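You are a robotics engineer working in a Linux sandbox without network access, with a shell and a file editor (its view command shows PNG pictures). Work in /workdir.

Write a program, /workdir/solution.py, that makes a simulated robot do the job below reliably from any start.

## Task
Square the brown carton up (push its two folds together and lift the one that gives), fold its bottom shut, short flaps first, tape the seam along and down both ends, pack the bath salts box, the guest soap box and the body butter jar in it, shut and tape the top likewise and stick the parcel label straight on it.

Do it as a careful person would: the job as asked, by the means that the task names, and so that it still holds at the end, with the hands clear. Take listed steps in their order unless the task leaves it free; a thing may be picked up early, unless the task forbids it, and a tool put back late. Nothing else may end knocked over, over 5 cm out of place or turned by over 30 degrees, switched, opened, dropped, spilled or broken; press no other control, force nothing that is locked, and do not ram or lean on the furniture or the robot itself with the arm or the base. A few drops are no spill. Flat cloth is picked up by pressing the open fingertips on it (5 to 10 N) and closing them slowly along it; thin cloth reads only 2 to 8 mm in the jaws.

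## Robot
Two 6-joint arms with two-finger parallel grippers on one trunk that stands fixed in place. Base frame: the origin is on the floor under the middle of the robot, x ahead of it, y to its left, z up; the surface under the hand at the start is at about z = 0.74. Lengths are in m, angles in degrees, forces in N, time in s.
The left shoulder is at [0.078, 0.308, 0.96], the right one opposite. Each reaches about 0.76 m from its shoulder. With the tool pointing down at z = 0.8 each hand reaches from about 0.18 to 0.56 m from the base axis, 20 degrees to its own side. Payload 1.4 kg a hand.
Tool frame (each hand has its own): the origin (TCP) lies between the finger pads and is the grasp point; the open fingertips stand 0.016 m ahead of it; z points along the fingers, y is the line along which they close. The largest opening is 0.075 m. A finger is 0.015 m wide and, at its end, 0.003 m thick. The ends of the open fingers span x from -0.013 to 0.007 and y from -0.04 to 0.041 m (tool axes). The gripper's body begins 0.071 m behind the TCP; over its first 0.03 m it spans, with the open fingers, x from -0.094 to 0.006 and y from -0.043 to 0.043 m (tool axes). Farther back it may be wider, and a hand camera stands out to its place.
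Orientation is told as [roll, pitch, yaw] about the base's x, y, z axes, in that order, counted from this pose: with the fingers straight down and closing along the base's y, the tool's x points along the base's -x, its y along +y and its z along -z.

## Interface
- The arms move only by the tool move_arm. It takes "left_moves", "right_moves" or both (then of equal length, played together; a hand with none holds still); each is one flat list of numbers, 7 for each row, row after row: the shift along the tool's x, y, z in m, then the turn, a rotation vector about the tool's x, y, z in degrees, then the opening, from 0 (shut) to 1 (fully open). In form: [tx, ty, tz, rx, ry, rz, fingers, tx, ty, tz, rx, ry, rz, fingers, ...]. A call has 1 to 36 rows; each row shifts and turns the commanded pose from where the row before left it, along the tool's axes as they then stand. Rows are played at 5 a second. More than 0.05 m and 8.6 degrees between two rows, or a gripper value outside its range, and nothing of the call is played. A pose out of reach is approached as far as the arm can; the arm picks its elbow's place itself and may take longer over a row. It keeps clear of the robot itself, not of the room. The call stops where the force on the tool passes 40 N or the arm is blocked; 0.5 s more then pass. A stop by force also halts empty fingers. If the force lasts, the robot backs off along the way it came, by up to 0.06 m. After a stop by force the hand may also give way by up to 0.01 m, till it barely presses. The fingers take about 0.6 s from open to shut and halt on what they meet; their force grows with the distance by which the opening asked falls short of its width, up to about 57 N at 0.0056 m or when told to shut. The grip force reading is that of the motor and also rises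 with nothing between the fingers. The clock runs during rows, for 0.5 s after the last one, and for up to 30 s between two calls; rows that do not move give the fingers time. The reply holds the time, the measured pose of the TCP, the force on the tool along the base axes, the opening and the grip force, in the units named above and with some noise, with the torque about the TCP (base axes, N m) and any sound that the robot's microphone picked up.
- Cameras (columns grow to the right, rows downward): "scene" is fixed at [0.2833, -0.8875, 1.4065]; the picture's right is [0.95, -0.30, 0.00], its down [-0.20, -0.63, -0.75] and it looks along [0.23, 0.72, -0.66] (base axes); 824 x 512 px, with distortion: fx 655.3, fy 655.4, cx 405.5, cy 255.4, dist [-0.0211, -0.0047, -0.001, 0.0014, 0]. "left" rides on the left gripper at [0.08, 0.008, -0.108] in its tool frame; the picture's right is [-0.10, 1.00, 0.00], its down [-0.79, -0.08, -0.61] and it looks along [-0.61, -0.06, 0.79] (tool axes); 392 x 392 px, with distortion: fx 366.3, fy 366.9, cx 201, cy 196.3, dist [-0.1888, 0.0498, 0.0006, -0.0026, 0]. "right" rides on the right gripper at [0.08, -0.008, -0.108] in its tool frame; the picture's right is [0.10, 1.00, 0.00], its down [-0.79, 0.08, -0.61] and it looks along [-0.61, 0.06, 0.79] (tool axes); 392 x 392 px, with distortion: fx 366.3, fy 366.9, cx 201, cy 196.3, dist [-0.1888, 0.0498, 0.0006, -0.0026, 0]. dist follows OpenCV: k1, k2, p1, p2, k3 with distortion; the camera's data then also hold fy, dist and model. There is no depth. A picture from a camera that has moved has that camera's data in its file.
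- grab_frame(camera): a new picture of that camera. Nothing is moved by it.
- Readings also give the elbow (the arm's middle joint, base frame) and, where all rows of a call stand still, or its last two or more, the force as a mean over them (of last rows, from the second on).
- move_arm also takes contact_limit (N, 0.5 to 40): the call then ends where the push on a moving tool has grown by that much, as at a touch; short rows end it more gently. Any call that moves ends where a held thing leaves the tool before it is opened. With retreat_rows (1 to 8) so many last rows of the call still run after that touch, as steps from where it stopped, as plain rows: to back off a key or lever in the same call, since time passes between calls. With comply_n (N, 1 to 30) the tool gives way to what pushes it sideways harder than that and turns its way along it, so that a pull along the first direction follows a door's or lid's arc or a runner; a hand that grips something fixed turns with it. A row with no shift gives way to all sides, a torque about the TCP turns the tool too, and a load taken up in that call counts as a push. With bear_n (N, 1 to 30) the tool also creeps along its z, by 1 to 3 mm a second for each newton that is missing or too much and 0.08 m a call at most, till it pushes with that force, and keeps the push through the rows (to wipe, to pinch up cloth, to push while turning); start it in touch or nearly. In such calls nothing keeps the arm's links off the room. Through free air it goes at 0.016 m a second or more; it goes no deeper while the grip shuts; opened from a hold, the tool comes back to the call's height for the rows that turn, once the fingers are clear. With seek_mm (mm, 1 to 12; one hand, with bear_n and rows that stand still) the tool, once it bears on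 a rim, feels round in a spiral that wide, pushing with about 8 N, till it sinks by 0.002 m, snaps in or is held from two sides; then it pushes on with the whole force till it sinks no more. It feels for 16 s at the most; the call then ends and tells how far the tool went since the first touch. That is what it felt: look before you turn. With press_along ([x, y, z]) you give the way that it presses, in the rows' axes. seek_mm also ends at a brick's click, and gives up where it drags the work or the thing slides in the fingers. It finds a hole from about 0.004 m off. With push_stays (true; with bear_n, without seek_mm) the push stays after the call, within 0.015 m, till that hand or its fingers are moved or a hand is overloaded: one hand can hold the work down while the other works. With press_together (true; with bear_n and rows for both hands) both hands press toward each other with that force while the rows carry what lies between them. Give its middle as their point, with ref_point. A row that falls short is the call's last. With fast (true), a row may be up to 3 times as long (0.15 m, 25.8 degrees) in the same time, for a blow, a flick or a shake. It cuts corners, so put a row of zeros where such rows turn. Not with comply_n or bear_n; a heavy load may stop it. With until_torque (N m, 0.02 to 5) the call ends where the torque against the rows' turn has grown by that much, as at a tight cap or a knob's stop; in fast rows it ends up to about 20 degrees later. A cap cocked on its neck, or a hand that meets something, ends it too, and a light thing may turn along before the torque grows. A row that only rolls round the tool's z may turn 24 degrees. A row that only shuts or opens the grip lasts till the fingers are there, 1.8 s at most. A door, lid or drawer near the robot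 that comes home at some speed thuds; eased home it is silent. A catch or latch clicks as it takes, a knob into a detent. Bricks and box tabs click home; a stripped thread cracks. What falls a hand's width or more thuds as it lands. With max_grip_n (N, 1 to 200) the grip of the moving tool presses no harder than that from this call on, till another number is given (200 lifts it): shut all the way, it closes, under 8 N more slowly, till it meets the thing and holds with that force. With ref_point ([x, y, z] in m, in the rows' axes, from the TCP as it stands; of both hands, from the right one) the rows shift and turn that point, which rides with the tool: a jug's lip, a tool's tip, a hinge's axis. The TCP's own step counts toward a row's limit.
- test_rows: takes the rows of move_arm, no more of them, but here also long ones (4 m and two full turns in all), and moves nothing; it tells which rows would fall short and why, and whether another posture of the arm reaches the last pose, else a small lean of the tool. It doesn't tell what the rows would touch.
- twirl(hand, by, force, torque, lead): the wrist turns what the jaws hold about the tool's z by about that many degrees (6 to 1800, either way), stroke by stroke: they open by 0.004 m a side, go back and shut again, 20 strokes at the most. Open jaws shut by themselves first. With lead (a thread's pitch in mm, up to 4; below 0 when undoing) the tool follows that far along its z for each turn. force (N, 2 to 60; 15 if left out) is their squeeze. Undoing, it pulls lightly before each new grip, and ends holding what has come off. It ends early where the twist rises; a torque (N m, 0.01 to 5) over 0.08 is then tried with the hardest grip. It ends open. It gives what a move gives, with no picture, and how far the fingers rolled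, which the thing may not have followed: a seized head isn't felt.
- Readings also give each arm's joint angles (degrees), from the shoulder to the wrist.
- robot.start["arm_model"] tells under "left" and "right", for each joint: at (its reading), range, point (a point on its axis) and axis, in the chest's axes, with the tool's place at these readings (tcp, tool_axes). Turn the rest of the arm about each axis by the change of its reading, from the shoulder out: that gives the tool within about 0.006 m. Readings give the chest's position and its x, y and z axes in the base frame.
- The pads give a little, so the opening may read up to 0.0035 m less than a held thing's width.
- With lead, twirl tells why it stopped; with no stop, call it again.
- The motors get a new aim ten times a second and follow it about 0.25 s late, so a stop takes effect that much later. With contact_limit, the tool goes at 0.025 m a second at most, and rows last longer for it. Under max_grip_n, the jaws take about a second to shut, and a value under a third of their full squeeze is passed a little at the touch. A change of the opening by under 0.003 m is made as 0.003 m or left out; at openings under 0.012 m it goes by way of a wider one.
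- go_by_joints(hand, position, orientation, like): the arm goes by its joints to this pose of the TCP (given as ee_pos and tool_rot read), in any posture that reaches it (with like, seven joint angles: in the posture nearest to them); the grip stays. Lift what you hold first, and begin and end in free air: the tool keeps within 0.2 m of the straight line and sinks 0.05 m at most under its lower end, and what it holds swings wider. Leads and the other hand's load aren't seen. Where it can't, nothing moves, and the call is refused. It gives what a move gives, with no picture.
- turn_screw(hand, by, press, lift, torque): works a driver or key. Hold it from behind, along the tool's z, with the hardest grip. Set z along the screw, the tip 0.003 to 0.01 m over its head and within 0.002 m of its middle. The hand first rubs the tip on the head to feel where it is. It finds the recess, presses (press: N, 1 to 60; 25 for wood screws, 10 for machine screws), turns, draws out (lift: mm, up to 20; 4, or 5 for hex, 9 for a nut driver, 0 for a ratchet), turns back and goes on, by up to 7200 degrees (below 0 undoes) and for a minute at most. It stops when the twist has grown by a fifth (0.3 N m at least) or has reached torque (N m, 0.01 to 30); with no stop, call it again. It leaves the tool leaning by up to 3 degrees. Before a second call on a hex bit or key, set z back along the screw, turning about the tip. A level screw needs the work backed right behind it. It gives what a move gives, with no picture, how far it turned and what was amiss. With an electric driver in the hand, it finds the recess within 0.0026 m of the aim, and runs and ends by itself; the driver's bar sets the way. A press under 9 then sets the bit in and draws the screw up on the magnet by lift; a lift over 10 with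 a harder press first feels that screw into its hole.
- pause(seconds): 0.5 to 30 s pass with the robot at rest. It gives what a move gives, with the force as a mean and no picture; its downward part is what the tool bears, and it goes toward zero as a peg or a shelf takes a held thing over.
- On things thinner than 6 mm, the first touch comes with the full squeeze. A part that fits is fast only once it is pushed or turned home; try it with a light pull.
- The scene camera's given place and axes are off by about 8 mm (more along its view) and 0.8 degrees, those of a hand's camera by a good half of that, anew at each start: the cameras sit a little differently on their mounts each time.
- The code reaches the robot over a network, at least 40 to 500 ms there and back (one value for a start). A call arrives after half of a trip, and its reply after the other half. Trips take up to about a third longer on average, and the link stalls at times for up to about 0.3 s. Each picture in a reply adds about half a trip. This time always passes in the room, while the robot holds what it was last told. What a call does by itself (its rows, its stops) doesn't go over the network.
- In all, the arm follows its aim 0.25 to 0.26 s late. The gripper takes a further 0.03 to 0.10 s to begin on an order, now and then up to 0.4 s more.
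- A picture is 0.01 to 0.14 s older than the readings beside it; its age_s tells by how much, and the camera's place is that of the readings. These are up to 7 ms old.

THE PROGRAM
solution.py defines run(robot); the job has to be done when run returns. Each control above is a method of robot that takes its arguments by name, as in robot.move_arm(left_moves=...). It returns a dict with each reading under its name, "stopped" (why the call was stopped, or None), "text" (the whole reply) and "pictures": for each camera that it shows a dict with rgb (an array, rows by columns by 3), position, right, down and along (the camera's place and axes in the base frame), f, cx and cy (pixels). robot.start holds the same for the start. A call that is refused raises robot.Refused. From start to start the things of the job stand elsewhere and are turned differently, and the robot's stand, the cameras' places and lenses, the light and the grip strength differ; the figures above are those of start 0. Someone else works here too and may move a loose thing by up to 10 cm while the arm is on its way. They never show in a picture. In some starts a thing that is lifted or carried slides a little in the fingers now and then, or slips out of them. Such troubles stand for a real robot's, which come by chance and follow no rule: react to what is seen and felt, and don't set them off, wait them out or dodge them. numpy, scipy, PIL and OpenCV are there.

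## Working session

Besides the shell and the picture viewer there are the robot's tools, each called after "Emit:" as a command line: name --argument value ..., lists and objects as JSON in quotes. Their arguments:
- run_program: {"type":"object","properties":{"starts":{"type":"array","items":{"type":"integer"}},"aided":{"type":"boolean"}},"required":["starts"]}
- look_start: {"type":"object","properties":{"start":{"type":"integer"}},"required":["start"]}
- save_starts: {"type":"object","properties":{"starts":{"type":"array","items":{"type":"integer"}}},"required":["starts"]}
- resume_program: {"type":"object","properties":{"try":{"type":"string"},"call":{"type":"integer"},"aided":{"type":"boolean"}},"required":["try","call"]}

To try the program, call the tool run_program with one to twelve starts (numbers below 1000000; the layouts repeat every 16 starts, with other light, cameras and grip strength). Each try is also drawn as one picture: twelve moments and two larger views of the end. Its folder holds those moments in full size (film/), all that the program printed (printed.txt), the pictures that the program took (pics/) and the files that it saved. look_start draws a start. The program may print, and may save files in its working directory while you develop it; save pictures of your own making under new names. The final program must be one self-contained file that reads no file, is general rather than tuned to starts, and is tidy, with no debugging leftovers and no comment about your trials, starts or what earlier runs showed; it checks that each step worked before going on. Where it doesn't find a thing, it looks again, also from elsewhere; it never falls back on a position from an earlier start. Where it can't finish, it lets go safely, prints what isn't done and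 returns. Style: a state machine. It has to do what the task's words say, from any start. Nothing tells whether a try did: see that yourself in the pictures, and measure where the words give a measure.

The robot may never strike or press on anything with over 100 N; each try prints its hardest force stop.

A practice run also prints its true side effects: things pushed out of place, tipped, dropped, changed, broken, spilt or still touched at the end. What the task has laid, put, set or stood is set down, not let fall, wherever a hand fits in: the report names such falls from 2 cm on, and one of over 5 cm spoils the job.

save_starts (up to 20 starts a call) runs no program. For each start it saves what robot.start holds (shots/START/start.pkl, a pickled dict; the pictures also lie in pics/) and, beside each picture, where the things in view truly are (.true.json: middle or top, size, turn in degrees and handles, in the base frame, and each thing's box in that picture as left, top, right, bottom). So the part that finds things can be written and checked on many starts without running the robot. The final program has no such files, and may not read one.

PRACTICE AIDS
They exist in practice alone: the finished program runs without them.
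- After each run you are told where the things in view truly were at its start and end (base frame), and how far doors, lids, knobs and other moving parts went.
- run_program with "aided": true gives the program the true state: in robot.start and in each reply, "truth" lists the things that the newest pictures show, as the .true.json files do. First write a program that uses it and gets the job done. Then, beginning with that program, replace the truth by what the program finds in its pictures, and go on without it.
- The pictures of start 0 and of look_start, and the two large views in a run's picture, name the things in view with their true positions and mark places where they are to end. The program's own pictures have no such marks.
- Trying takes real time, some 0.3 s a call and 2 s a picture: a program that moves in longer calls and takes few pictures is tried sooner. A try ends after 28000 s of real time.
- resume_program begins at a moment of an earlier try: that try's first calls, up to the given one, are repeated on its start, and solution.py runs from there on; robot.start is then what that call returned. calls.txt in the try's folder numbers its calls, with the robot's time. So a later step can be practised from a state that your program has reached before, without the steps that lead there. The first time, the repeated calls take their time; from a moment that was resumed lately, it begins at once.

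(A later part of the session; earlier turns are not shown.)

Emit:
run_program --starts '[0,3,4,10,2,6]' --aided true

```text
start 0: the program crashed; ended at 147 s after 80 calls; force stops 0; side effects: none; picture: runs/104_start0/film.png
truly, at the start (base frame, m): brown carton middle [0.499, -0.241, 0.742], turned -100.0 degrees; bath salts box middle [0.547, 0.049, 0.763], turned -89.0 degrees; brown carton inside top [0.455, -0.234, 0.828], turned -100.0 degrees; guest soap box middle [0.452, 0.089, 0.759], turned -89.0 degrees; body butter jar middle [0.454, -0.008, 0.764], turned -89.0 degrees; parcel label middle [0.674, 0.067, 0.815], turned -96.0 degrees; brown carton front bottom flap middle [0.406, -0.225, 0.742], turned to 0.0 degrees (shut 90.0, open 0.0); brown carton left bottom flap middle [0.417, -0.191, 0.749], turned to 0.0 degrees (shut 90.0, open 0.0); brown carton back bottom flap middle [0.376, -0.392, 0.752], turned to 0.0 degrees (shut 90.0, open 0.0); brown carton left wall middle [0.505, -0.207, 0.749], turned to 2.0 degrees (shut 90.0, open 0.0); brown carton right bottom flap middle [0.374, -0.427, 0.745], turned to -0.0 degrees (shut 90.0, open 0.0); brown carton back wall middle [0.469, -0.409, 0.752], turned to 178.0 degrees (shut 90.0, open 0.0); brown carton right wall middle [0.462, -0.443, 0.745], turned to 2.0 degrees (shut 90.0, open 0.0); brown carton left top flap middle [0.594, -0.223, 0.749], turned to 0.0 degrees (shut 90.0, open 0.0); brown carton front top flap middle [0.591, -0.258, 0.742], turned to 0.0 degrees (shut 90.0, open 0.0); brown carton back top flap middle [0.561, -0.425, 0.752], turned to 0.0 degrees (shut 90.0, open 0.0)
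truly, at the end (base frame, m): brown carton middle [0.499, -0.241, 0.742], turned -100.0 degrees; bath salts box middle [0.547, 0.049, 0.763], turned -89.0 degrees; brown carton inside top [0.455, -0.234, 0.828], turned -100.0 degrees; guest soap box middle [0.452, 0.089, 0.759], turned -89.0 degrees; body butter jar middle [0.454, -0.008, 0.764], turned -89.0 degrees; parcel label middle [0.674, 0.067, 0.815], turned -96.0 degrees; toiletries tray middle [0.497, 0.048, 0.745], turned -89.0 degrees; blue tape gun middle [0.512, -0.628, 0.769], turned 1.0 degrees; brown carton right bottom flap middle [0.374, -0.427, 0.745], turned to -0.0 degrees (shut 90.0, open 0.0); brown carton right wall middle [0.462, -0.443, 0.745], turned to 2.0 degrees (shut 90.0, open 0.0); label feeder middle [0.7, 0.064, 0.777], turned -96.0 degrees; brown carton left bottom flap middle [0.417, -0.191, 0.749], turned to 0.0 degrees (shut 90.0, open 0.0); brown carton back bottom flap middle [0.376, -0.392, 0.752], turned to 0.0 degrees (shut 90.0, open 0.0); brown carton back wall middle [0.469, -0.409, 0.752], turned to 178.0 degrees (shut 90.0, open 0.0); brown carton right top flap middle [0.551, -0.459, 0.745], turned to -0.0 degrees (shut 90.0, open 0.0); brown carton left wall middle [0.505, -0.207, 0.749], turned to 2.0 degrees (shut 90.0, open 0.0)
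truly, parts that move: brown carton front bottom flap turns from 90 (shut) to 0 (open) degrees: 0 at the start, 0 to 0 on the way, 0 at the end; brown carton left bottom flap turns from 90 (shut) to 0 (open) degrees: 0 at the start, 0 to 0 on the way, 0 at the end; brown carton back bottom flap turns from 90 (shut) to 0 (open) degrees: 0 at the start, 0 to 0 on the way, 0 at the end; brown carton left wall turns from 90 (shut) to 0 (open) degrees: 2 at the start, 2 to 2 on the way, 2 at the end; brown carton right bottom flap turns from 90 (shut) to 0 (open) degrees: -0 at the start, -0 to -0 on the way, -0 at the end; brown carton back wall turns from 90 (shut) to 0 (open) degrees: 178 at the start, 178 to 178 on the way, 178 at the end; brown carton right wall turns from 90 (shut) to 0 (open) degrees: 2 at the start, 2 to 2 on the way, 2 at the end; brown carton left top flap turns from 90 (shut) to 0 (open) degrees: 0 at the start, 0 to 0 on the way, 0 at the end
Traceback (most recent call last):
  File "solution.py", line 2272, in run
    try: job.run(getattr(job,first))
         ~~~~~~~^^^^^^^^^^^^^^^^^^^^
  File "solution.py", line 1970, in run
    state = state()
  File "solution.py", line 2261, in state
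    if name!='survey' and job.bench.carton: spy.mark(f'{spy.n:04d}-{name}',freeze(job))
                                            ~~~~~~~~^^^^^^^^^^^^^^^^^^^^^^^^^^^^^^^^^^^
  File "solution.py", line 2184, in mark
    pickle.dump(dict(n=s.n,t=s.t,name=name,truth=s.truth,state=state),open(f'mark_{name}.pkl','wb'))
    ~~~~~~~~~~~^^^^^^^^^^^^^^^^^^^^^^^^^^^^^^^^^^^^^^^^^^^^^^^^^^^^^^^^^^^^^^^^^^^^^^^^^^^^^^^^^^^^^
AttributeError: Can't get local object 'run.<locals>.wrap_state.<locals>.state'

start 3: the program crashed; ended at 120 s after 78 calls; force stops 0; side effects: none; picture: runs/104_start3/film.png
truly, at the start (base frame, m): brown carton middle [0.46, -0.155, 0.742], turned -90.0 degrees; bath salts box middle [0.473, 0.073, 0.763], turned -156.0 degrees; brown carton inside top [0.415, -0.155, 0.828], turned -90.0 degrees; guest soap box middle [0.473, 0.177, 0.759], turned -156.0 degrees; body butter jar middle [0.384, 0.138, 0.764], turned -156.0 degrees; parcel label middle [0.634, 0.07, 0.815], turned -90.0 degrees; brown carton front bottom flap middle [0.366, -0.155, 0.742], turned to 0.0 degrees (shut 90.0, open 0.0); brown carton left bottom flap middle [0.37, -0.12, 0.749], turned to 0.0 degrees (shut 90.0, open 0.0); brown carton left wall middle [0.46, -0.12, 0.749], turned to 2.0 degrees (shut 90.0, open 0.0); brown carton back bottom flap middle [0.366, -0.325, 0.752], turned to 0.0 degrees (shut 90.0, open 0.0); brown carton back wall middle [0.46, -0.325, 0.752], turned to 178.0 degrees (shut 90.0, open 0.0); brown carton left top flap middle [0.55, -0.12, 0.749], turned to 0.0 degrees (shut 90.0, open 0.0); brown carton front top flap middle [0.554, -0.155, 0.742], turned to 0.0 degrees (shut 90.0, open 0.0); brown carton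 back top flap middle [0.554, -0.325, 0.752], turned to 0.0 degrees (shut 90.0, open 0.0); toiletries tray middle [0.453, 0.119, 0.745], turned -156.0 degrees; carton leaflet middle [0.77, -0.24, 0.873], turned -90.0 degrees
truly, at the end (base frame, m): brown carton middle [0.46, -0.155, 0.742], turned -90.0 degrees; bath salts box middle [0.473, 0.073, 0.763], turned -156.0 degrees; brown carton inside top [0.415, -0.155, 0.828], turned -90.0 degrees; guest soap box middle [0.473, 0.177, 0.759], turned -156.0 degrees; body butter jar middle [0.384, 0.138, 0.764], turned -156.0 degrees; parcel label middle [0.634, 0.07, 0.815], turned -90.0 degrees; toiletries tray middle [0.453, 0.119, 0.745], turned -156.0 degrees; blue tape gun middle [0.491, -0.57, 0.769], turned 0.0 degrees; brown carton left bottom flap middle [0.37, -0.12, 0.749], turned to 0.0 degrees (shut 90.0, open 0.0); brown carton left wall middle [0.46, -0.12, 0.749], turned to 2.0 degrees (shut 90.0, open 0.0); brown carton front bottom flap middle [0.366, -0.155, 0.742], turned to 0.0 degrees (shut 90.0, open 0.0); label feeder middle [0.66, 0.07, 0.777], turned -90.0 degrees; brown carton left top flap middle [0.55, -0.12, 0.749], turned to 0.0 degrees (shut 90.0, open 0.0); brown carton right wall middle [0.46, -0.36, 0.745], turned to 2.0 degrees (shut 90.0, open 0.0); brown carton front top flap middle [0.554, -0.155, 0.742], turned to 0.0 degrees (shut 90.0, open 0.0); brown carton back bottom flap middle [0.366, -0.325, 0.752], turned to 0.0 degrees (shut 90.0, open 0.0)
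truly, parts that move: brown carton front bottom flap turns from 90 (shut) to 0 (open) degrees: 0 at the start, 0 to 0 on the way, 0 at the end; brown carton left bottom flap turns from 90 (shut) to 0 (open) degrees: 0 at the start, 0 to 0 on the way, 0 at the end; brown carton left wall turns from 90 (shut) to 0 (open) degrees: 2 at the start, 2 to 2 on the way, 2 at the end; brown carton back bottom flap turns from 90 (shut) to 0 (open) degrees: 0 at the start, 0 to 0 on the way, 0 at the end; brown carton back wall turns from 90 (shut) to 0 (open) degrees: 178 at the start, 178 to 178 on the way, 178 at the end; brown carton left top flap turns from 90 (shut) to 0 (open) degrees: 0 at the start, 0 to 0 on the way, 0 at the end; brown carton front top flap turns from 90 (shut) to 0 (open) degrees: 0 at the start, 0 to 0 on the way, 0 at the end; brown carton back top flap turns from 90 (shut) to 0 (open) degrees: 0 at the start, 0 to 0 on the way, 0 at the end
Traceback (most recent call last):
  File "solution.py", line 2272, in run
    try: job.run(getattr(job,first))
         ~~~~~~~^^^^^^^^^^^^^^^^^^^^
  File "solution.py", line 1970, in run
    state = state()
  File "solution.py", line 2261, in state
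    if name!='survey' and job.bench.carton: spy.mark(f'{spy.n:04d}-{name}',freeze(job))
                                            ~~~~~~~~^^^^^^^^^^^^^^^^^^^^^^^^^^^^^^^^^^^
  File "solution.py", line 2184, in mark
    pickle.dump(dict(n=s.n,t=s.t,name=name,truth=s.truth,state=state),open(f'mark_{name}.pkl','wb'))
    ~~~~~~~~~~~^^^^^^^^^^^^^^^^^^^^^^^^^^^^^^^^^^^^^^^^^^^^^^^^^^^^^^^^^^^^^^^^^^^^^^^^^^^^^^^^^^^^^
AttributeError: Can't get local object 'run.<locals>.wrap_state.<locals>.state'

start 4: the program crashed; ended at 130 s after 78 calls; force stops 0; side effects: none; picture: runs/104_start4/film.png
truly, at the start (base frame, m): brown carton middle [0.441, -0.114, 0.742], turned -81.0 degrees; bath salts box middle [0.49, 0.15, 0.763], turned -90.0 degrees; brown carton inside top [0.397, -0.121, 0.828], turned -81.0 degrees; guest soap box middle [0.395, 0.192, 0.759], turned -90.0 degrees; body butter jar middle [0.395, 0.095, 0.764], turned -90.0 degrees; parcel label middle [0.612, 0.14, 0.815], turned -99.0 degrees; brown carton front bottom flap middle [0.348, -0.129, 0.742], turned to 0.0 degrees (shut 90.0, open 0.0); brown carton left bottom flap middle [0.346, -0.094, 0.749], turned to 0.0 degrees (shut 90.0, open 0.0); brown carton back bottom flap middle [0.376, -0.297, 0.752], turned to 0.0 degrees (shut 90.0, open 0.0); brown carton left wall middle [0.435, -0.079, 0.749], turned to 2.0 degrees (shut 90.0, open 0.0); brown carton back wall middle [0.468, -0.281, 0.752], turned to 178.0 degrees (shut 90.0, open 0.0); brown carton front top flap middle [0.533, -0.098, 0.742], turned to 0.0 degrees (shut 90.0, open 0.0); brown carton left top flap middle [0.524, -0.064, 0.749], turned to 0.0 degrees (shut 90.0, open 0.0); brown carton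 back top flap middle [0.561, -0.266, 0.752], turned to 0.0 degrees (shut 90.0, open 0.0); blue tape gun middle [0.459, -0.489, 0.769], turned -1.0 degrees; toiletries tray middle [0.44, 0.15, 0.745], turned -90.0 degrees
truly, at the end (base frame, m): brown carton middle [0.441, -0.114, 0.742], turned -81.0 degrees; bath salts box middle [0.49, 0.15, 0.763], turned -90.0 degrees; brown carton inside top [0.397, -0.121, 0.828], turned -81.0 degrees; guest soap box middle [0.395, 0.192, 0.759], turned -90.0 degrees; body butter jar middle [0.395, 0.095, 0.764], turned -90.0 degrees; parcel label middle [0.612, 0.14, 0.815], turned -99.0 degrees; blue tape gun middle [0.459, -0.489, 0.769], turned -1.0 degrees; brown carton back bottom flap middle [0.376, -0.297, 0.752], turned to 0.0 degrees (shut 90.0, open 0.0); brown carton back wall middle [0.468, -0.281, 0.752], turned to 178.0 degrees (shut 90.0, open 0.0); toiletries tray middle [0.44, 0.15, 0.745], turned -90.0 degrees; brown carton back top flap middle [0.561, -0.266, 0.752], turned to 0.0 degrees (shut 90.0, open 0.0); brown carton front bottom flap middle [0.348, -0.129, 0.742], turned to 0.0 degrees (shut 90.0, open 0.0); brown carton left bottom flap middle [0.346, -0.094, 0.749], turned to 0.0 degrees (shut 90.0, open 0.0); brown carton left wall middle [0.435, -0.079, 0.749], turned to 2.0 degrees (shut 90.0, open 0.0)
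truly, parts that move: brown carton front bottom flap turns from 90 (shut) to 0 (open) degrees: 0 at the start, 0 to 0 on the way, 0 at the end; brown carton left bottom flap turns from 90 (shut) to 0 (open) degrees: 0 at the start, 0 to 0 on the way, 0 at the end; brown carton back bottom flap turns from 90 (shut) to 0 (open) degrees: 0 at the start, 0 to 0 on the way, 0 at the end; brown carton left wall turns from 90 (shut) to 0 (open) degrees: 2 at the start, 2 to 2 on the way, 2 at the end; brown carton back wall turns from 90 (shut) to 0 (open) degrees: 178 at the start, 178 to 178 on the way, 178 at the end; brown carton front top flap turns from 90 (shut) to 0 (open) degrees: 0 at the start, 0 to 0 on the way, 0 at the end; brown carton left top flap turns from 90 (shut) to 0 (open) degrees: 0 at the start, 0 to 0 on the way, 0 at the end; brown carton back top flap turns from 90 (shut) to 0 (open) degrees: 0 at the start, 0 to 0 on the way, 0 at the end
Traceback (most recent call last):
  File "solution.py", line 2272, in run
    try: job.run(getattr(job,first))
         ~~~~~~~^^^^^^^^^^^^^^^^^^^^
  File "solution.py", line 1970, in run
    state = state()
  File "solution.py", line 2261, in state
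    if name!='survey' and job.bench.carton: spy.mark(f'{spy.n:04d}-{name}',freeze(job))
                                            ~~~~~~~~^^^^^^^^^^^^^^^^^^^^^^^^^^^^^^^^^^^
  File "solution.py", line 2184, in mark
    pickle.dump(dict(n=s.n,t=s.t,name=name,truth=s.truth,state=state),open(f'mark_{name}.pkl','wb'))
    ~~~~~~~~~~~^^^^^^^^^^^^^^^^^^^^^^^^^^^^^^^^^^^^^^^^^^^^^^^^^^^^^^^^^^^^^^^^^^^^^^^^^^^^^^^^^^^^^
AttributeError: Can't get local object 'run.<locals>.wrap_state.<locals>.state'

start 10: the program crashed; ended at 135 s after 79 calls; force stops 0; side effects: none; picture: runs/104_start10/film.png
truly, at the start (base frame, m): brown carton middle [0.408, -0.124, 0.742], turned -81.0 degrees; bath salts box middle [0.49, 0.15, 0.763], turned -90.0 degrees; brown carton inside top [0.364, -0.131, 0.829], turned -81.0 degrees; guest soap box middle [0.395, 0.192, 0.759], turned -90.0 degrees; body butter jar middle [0.395, 0.095, 0.764], turned -90.0 degrees; parcel label middle [0.63, 0.137, 0.815], turned -90.0 degrees; brown carton left bottom flap middle [0.314, -0.104, 0.749], turned to 0.1 degrees (shut 90.0, open 0.0); brown carton front bottom flap middle [0.316, -0.139, 0.742], turned to -0.0 degrees (shut 90.0, open 0.0); brown carton left wall middle [0.403, -0.089, 0.749], turned to 2.0 degrees (shut 90.0, open 0.0); brown carton back bottom flap middle [0.343, -0.307, 0.752], turned to 0.1 degrees (shut 90.0, open 0.0); brown carton left top flap middle [0.491, -0.075, 0.749], turned to 0.1 degrees (shut 90.0, open 0.0); brown carton front top flap middle [0.501, -0.109, 0.742], turned to -0.0 degrees (shut 90.0, open 0.0); brown carton back wall middle [0.436, -0.292, 0.752], turned to 178.0 degrees (shut 90.0, open 0.0); brown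 carton right bottom flap middle [0.353, -0.341, 0.745], turned to -0.1 degrees (shut 90.0, open 0.0); toiletries tray middle [0.44, 0.15, 0.745], turned -90.0 degrees; brown carton right wall middle [0.442, -0.327, 0.745], turned to 2.0 degrees (shut 90.0, open 0.0)
truly, at the end (base frame, m): bath salts box middle [0.49, 0.15, 0.763], turned -90.0 degrees; guest soap box middle [0.395, 0.192, 0.759], turned -90.0 degrees; body butter jar middle [0.395, 0.095, 0.764], turned -90.0 degrees; parcel label middle [0.63, 0.137, 0.815], turned -90.0 degrees; brown carton front bottom flap middle [0.316, -0.139, 0.742], turned to -0.0 degrees (shut 90.0, open 0.0); brown carton left bottom flap middle [0.314, -0.104, 0.749], turned to 0.1 degrees (shut 90.0, open 0.0); brown carton left wall middle [0.403, -0.089, 0.749], turned to 2.0 degrees (shut 90.0, open 0.0); brown carton back bottom flap middle [0.343, -0.307, 0.752], turned to 0.1 degrees (shut 90.0, open 0.0); brown carton back wall middle [0.436, -0.292, 0.752], turned to 178.0 degrees (shut 90.0, open 0.0); brown carton right bottom flap middle [0.353, -0.341, 0.745], turned to -0.1 degrees (shut 90.0, open 0.0); brown carton right wall middle [0.442, -0.327, 0.745], turned to 2.0 degrees (shut 90.0, open 0.0); blue tape gun middle [0.494, -0.562, 0.769], turned 27.0 degrees; brown carton front top flap middle [0.501, -0.109, 0.742], turned to -0.0 degrees (shut 90.0, open 0.0); brown carton left top flap middle [0.491, -0.075, 0.749], turned to 0.1 degrees (shut 90.0, open 0.0); brown carton back top flap middle [0.529, -0.276, 0.752], turned to 0.1 degrees (shut 90.0, open 0.0); brown carton right top flap middle [0.53, -0.312, 0.745], turned to -0.1 degrees (shut 90.0, open 0.0)
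truly, parts that move: brown carton left bottom flap turns from 90 (shut) to 0 (open) degrees: 0.1 at the start, 0.1 to 0.1 on the way, 0.1 at the end; brown carton front bottom flap turns from 90 (shut) to 0 (open) degrees: -0 at the start, -0 to -0 on the way, -0 at the end; brown carton left wall turns from 90 (shut) to 0 (open) degrees: 2 at the start, 2 to 2 on the way, 2 at the end; brown carton back bottom flap turns from 90 (shut) to 0 (open) degrees: 0.1 at the start, 0.1 to 0.1 on the way, 0.1 at the end; brown carton left top flap turns from 90 (shut) to 0 (open) degrees: 0.1 at the start, 0.1 to 0.1 on the way, 0.1 at the end; brown carton front top flap turns from 90 (shut) to 0 (open) degrees: -0 at the start, -0 to -0 on the way, -0 at the end; brown carton back wall turns from 90 (shut) to 0 (open) degrees: 178 at the start, 178 to 178 on the way, 178 at the end; brown carton right bottom flap turns from 90 (shut) to 0 (open) degrees: -0.1 at the start, -0.1 to -0.1 on the way, -0.1 at the end
Traceback (most recent call last):
  File "solution.py", line 2272, in run
    try: job.run(getattr(job,first))
         ~~~~~~~^^^^^^^^^^^^^^^^^^^^
  File "solution.py", line 1970, in run
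    state = state()
  File "solution.py", line 2261, in state
    if name!='survey' and job.bench.carton: spy.mark(f'{spy.n:04d}-{name}',freeze(job))
                                            ~~~~~~~~^^^^^^^^^^^^^^^^^^^^^^^^^^^^^^^^^^^
  File "solution.py", line 2184, in mark
    pickle.dump(dict(n=s.n,t=s.t,name=name,truth=s.truth,state=state),open(f'mark_{name}.pkl','wb'))
    ~~~~~~~~~~~^^^^^^^^^^^^^^^^^^^^^^^^^^^^^^^^^^^^^^^^^^^^^^^^^^^^^^^^^^^^^^^^^^^^^^^^^^^^^^^^^^^^^
AttributeError: Can't get local object 'run.<locals>.wrap_state.<locals>.state'

start 2: the program crashed; ended at 146 s after 78 calls; force stops 0; side effects: none; picture: runs/104_start2/film.png
truly, at the start (base frame, m): brown carton middle [0.509, -0.158, 0.742], turned -108.0 degrees; bath salts box middle [0.54, 0.1, 0.763], turned -90.0 degrees; brown carton inside top [0.467, -0.144, 0.828], turned -108.0 degrees; guest soap box middle [0.445, 0.142, 0.759], turned -90.0 degrees; body butter jar middle [0.445, 0.045, 0.764], turned -90.0 degrees; parcel label middle [0.655, 0.108, 0.815], turned -97.0 degrees; brown carton front bottom flap middle [0.42, -0.129, 0.742], turned to 0.0 degrees (shut 90.0, open 0.0); brown carton left bottom flap middle [0.434, -0.097, 0.749], turned to 0.0 degrees (shut 90.0, open 0.0); brown carton back bottom flap middle [0.368, -0.291, 0.752], turned to 0.0 degrees (shut 90.0, open 0.0); brown carton left wall middle [0.52, -0.124, 0.749], turned to 2.0 degrees (shut 90.0, open 0.0); brown carton back wall middle [0.458, -0.319, 0.752], turned to 178.0 degrees (shut 90.0, open 0.0); brown carton left top flap middle [0.606, -0.151, 0.749], turned to 0.0 degrees (shut 90.0, open 0.0); toiletries tray middle [0.49, 0.1, 0.745], turned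 -90.0 degrees; brown carton front top flap middle [0.599, -0.186, 0.742], turned to 0.0 degrees (shut 90.0, open 0.0); brown carton back top flap middle [0.547, -0.348, 0.752], turned to 0.0 degrees (shut 90.0, open 0.0)
truly, at the end (base frame, m): brown carton middle [0.509, -0.158, 0.742], turned -108.0 degrees; bath salts box middle [0.54, 0.1, 0.763], turned -90.0 degrees; brown carton inside top [0.467, -0.144, 0.828], turned -108.0 degrees; guest soap box middle [0.445, 0.142, 0.759], turned -90.0 degrees; body butter jar middle [0.445, 0.045, 0.764], turned -90.0 degrees; parcel label middle [0.655, 0.108, 0.815], turned -97.0 degrees; blue tape gun middle [0.519, -0.58, 0.769], turned -18.0 degrees; toiletries tray middle [0.49, 0.1, 0.745], turned -90.0 degrees; brown carton right top flap middle [0.533, -0.38, 0.745], turned to -0.0 degrees (shut 90.0, open 0.0); brown carton right wall middle [0.447, -0.353, 0.745], turned to 2.0 degrees (shut 90.0, open 0.0); brown carton back wall middle [0.458, -0.319, 0.752], turned to 178.0 degrees (shut 90.0, open 0.0); brown carton back top flap middle [0.547, -0.348, 0.752], turned to 0.0 degrees (shut 90.0, open 0.0); brown carton back bottom flap middle [0.368, -0.291, 0.752], turned to 0.0 degrees (shut 90.0, open 0.0)
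truly, parts that move: brown carton front bottom flap turns from 90 (shut) to 0 (open) degrees: 0 at the start, 0 to 0 on the way, 0 at the end; brown carton left bottom flap turns from 90 (shut) to 0 (open) degrees: 0 at the start, 0 to 0 on the way, 0 at the end; brown carton back bottom flap turns from 90 (shut) to 0 (open) degrees: 0 at the start, 0 to 0 on the way, 0 at the end; brown carton left wall turns from 90 (shut) to 0 (open) degrees: 2 at the start, 2 to 2 on the way, 2 at the end; brown carton back wall turns from 90 (shut) to 0 (open) degrees: 178 at the start, 178 to 178 on the way, 178 at the end; brown carton left top flap turns from 90 (shut) to 0 (open) degrees: 0 at the start, 0 to 0 on the way, 0 at the end; brown carton front top flap turns from 90 (shut) to 0 (open) degrees: 0 at the start, 0 to 0 on the way, 0 at the end; brown carton back top flap turns from 90 (shut) to 0 (open) degrees: 0 at the start, 0 to 0 on the way, 0 at the end
Traceback (most recent call last):
  File "solution.py", line 2272, in run
    try: job.run(getattr(job,first))
         ~~~~~~~^^^^^^^^^^^^^^^^^^^^
  File "solution.py", line 1970, in run
    state = state()
  File "solution.py", line 2261, in state
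    if name!='survey' and job.bench.carton: spy.mark(f'{spy.n:04d}-{name}',freeze(job))
                                            ~~~~~~~~^^^^^^^^^^^^^^^^^^^^^^^^^^^^^^^^^^^
  File "solution.py", line 2184, in mark
    pickle.dump(dict(n=s.n,t=s.t,name=name,truth=s.truth,state=state),open(f'mark_{name}.pkl','wb'))
    ~~~~~~~~~~~^^^^^^^^^^^^^^^^^^^^^^^^^^^^^^^^^^^^^^^^^^^^^^^^^^^^^^^^^^^^^^^^^^^^^^^^^^^^^^^^^^^^^
AttributeError: Can't get local object 'run.<locals>.wrap_state.<locals>.state'

start 6: the program crashed; ended at 139 s after 83 calls; force stops 0; side effects: none; picture: runs/104_start6/film.png
truly, at the start (base frame, m): brown carton middle [0.374, -0.185, 0.742], turned -92.0 degrees; bath salts box middle [0.44, 0.097, 0.763], turned -87.0 degrees; brown carton inside top [0.33, -0.183, 0.828], turned -92.0 degrees; guest soap box middle [0.343, 0.133, 0.759], turned -87.0 degrees; body butter jar middle [0.349, 0.036, 0.764], turned -87.0 degrees; parcel label middle [0.562, 0.106, 0.815], turned -91.0 degrees; brown carton left wall middle [0.375, -0.15, 0.749], turned to 2.0 degrees (shut 90.0, open 0.0); brown carton left bottom flap middle [0.285, -0.147, 0.749], turned to 0.0 degrees (shut 90.0, open 0.0); brown carton front bottom flap middle [0.28, -0.182, 0.742], turned to 0.0 degrees (shut 90.0, open 0.0); toiletries tray middle [0.39, 0.094, 0.745], turned -87.0 degrees; brown carton left top flap middle [0.465, -0.152, 0.749], turned to 0.0 degrees (shut 90.0, open 0.0); brown carton front top flap middle [0.468, -0.187, 0.742], turned to 0.0 degrees (shut 90.0, open 0.0); brown carton back wall middle [0.369, -0.355, 0.752], turned to 178.0 degrees (shut 90.0, open 0.0); brown carton back bottom flap middle [0.276, -0.352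, 0.752], turned to 0.0 degrees (shut 90.0, open 0.0); brown carton right wall middle [0.369, -0.39, 0.745], turned to 2.0 degrees (shut 90.0, open 0.0); brown carton back top flap middle [0.463, -0.357, 0.752], turned to 0.0 degrees (shut 90.0, open 0.0)
truly, at the end (base frame, m): brown carton middle [0.374, -0.185, 0.742], turned -92.0 degrees; bath salts box middle [0.44, 0.097, 0.763], turned -87.0 degrees; brown carton inside top [0.33, -0.183, 0.828], turned -92.0 degrees; guest soap box middle [0.343, 0.133, 0.759], turned -87.0 degrees; body butter jar middle [0.349, 0.036, 0.764], turned -87.0 degrees; parcel label middle [0.562, 0.106, 0.815], turned -91.0 degrees; blue tape gun middle [0.448, -0.587, 0.769], turned -7.0 degrees; brown carton right wall middle [0.369, -0.39, 0.745], turned to 2.0 degrees (shut 90.0, open 0.0); brown carton back bottom flap middle [0.276, -0.352, 0.752], turned to 0.0 degrees (shut 90.0, open 0.0); brown carton back wall middle [0.369, -0.355, 0.752], turned to 178.0 degrees (shut 90.0, open 0.0); brown carton right top flap middle [0.458, -0.392, 0.745], turned to -0.0 degrees (shut 90.0, open 0.0); toiletries tray middle [0.39, 0.094, 0.745], turned -87.0 degrees; brown carton back top flap middle [0.463, -0.357, 0.752], turned to 0.0 degrees (shut 90.0, open 0.0); label feeder middle [0.588, 0.105, 0.777], turned -91.0 degrees
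truly, parts that move: brown carton left wall turns from 90 (shut) to 0 (open) degrees: 2 at the start, 2 to 2 on the way, 2 at the end; brown carton left bottom flap turns from 90 (shut) to 0 (open) degrees: 0 at the start, 0 to 0 on the way, 0 at the end; brown carton front bottom flap turns from 90 (shut) to 0 (open) degrees: 0 at the start, 0 to 0 on the way, 0 at the end; brown carton left top flap turns from 90 (shut) to 0 (open) degrees: 0 at the start, 0 to 0 on the way, 0 at the end; brown carton front top flap turns from 90 (shut) to 0 (open) degrees: 0 at the start, 0 to 0 on the way, 0 at the end; brown carton back wall turns from 90 (shut) to 0 (open) degrees: 178 at the start, 178 to 178 on the way, 178 at the end; brown carton back bottom flap turns from 90 (shut) to 0 (open) degrees: 0 at the start, 0 to 0 on the way, 0 at the end; brown carton right wall turns from 90 (shut) to 0 (open) degrees: 2 at the start, 2 to 2 on the way, 2 at the end
Traceback (most recent call last):
  File "solution.py", line 2272, in run
    try: job.run(getattr(job,first))
         ~~~~~~~^^^^^^^^^^^^^^^^^^^^
  File "solution.py", line 1970, in run
    state = state()
  File "solution.py", line 2261, in state
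    if name!='survey' and job.bench.carton: spy.mark(f'{spy.n:04d}-{name}',freeze(job))
                                            ~~~~~~~~^^^^^^^^^^^^^^^^^^^^^^^^^^^^^^^^^^^
  File "solution.py", line 2184, in mark
    pickle.dump(dict(n=s.n,t=s.t,name=name,truth=s.truth,state=state),open(f'mark_{name}.pkl','wb'))
    ~~~~~~~~~~~^^^^^^^^^^^^^^^^^^^^^^^^^^^^^^^^^^^^^^^^^^^^^^^^^^^^^^^^^^^^^^^^^^^^^^^^^^^^^^^^^^^^^
AttributeError: Can't get local object 'run.<locals>.wrap_state.<locals>.state'
```

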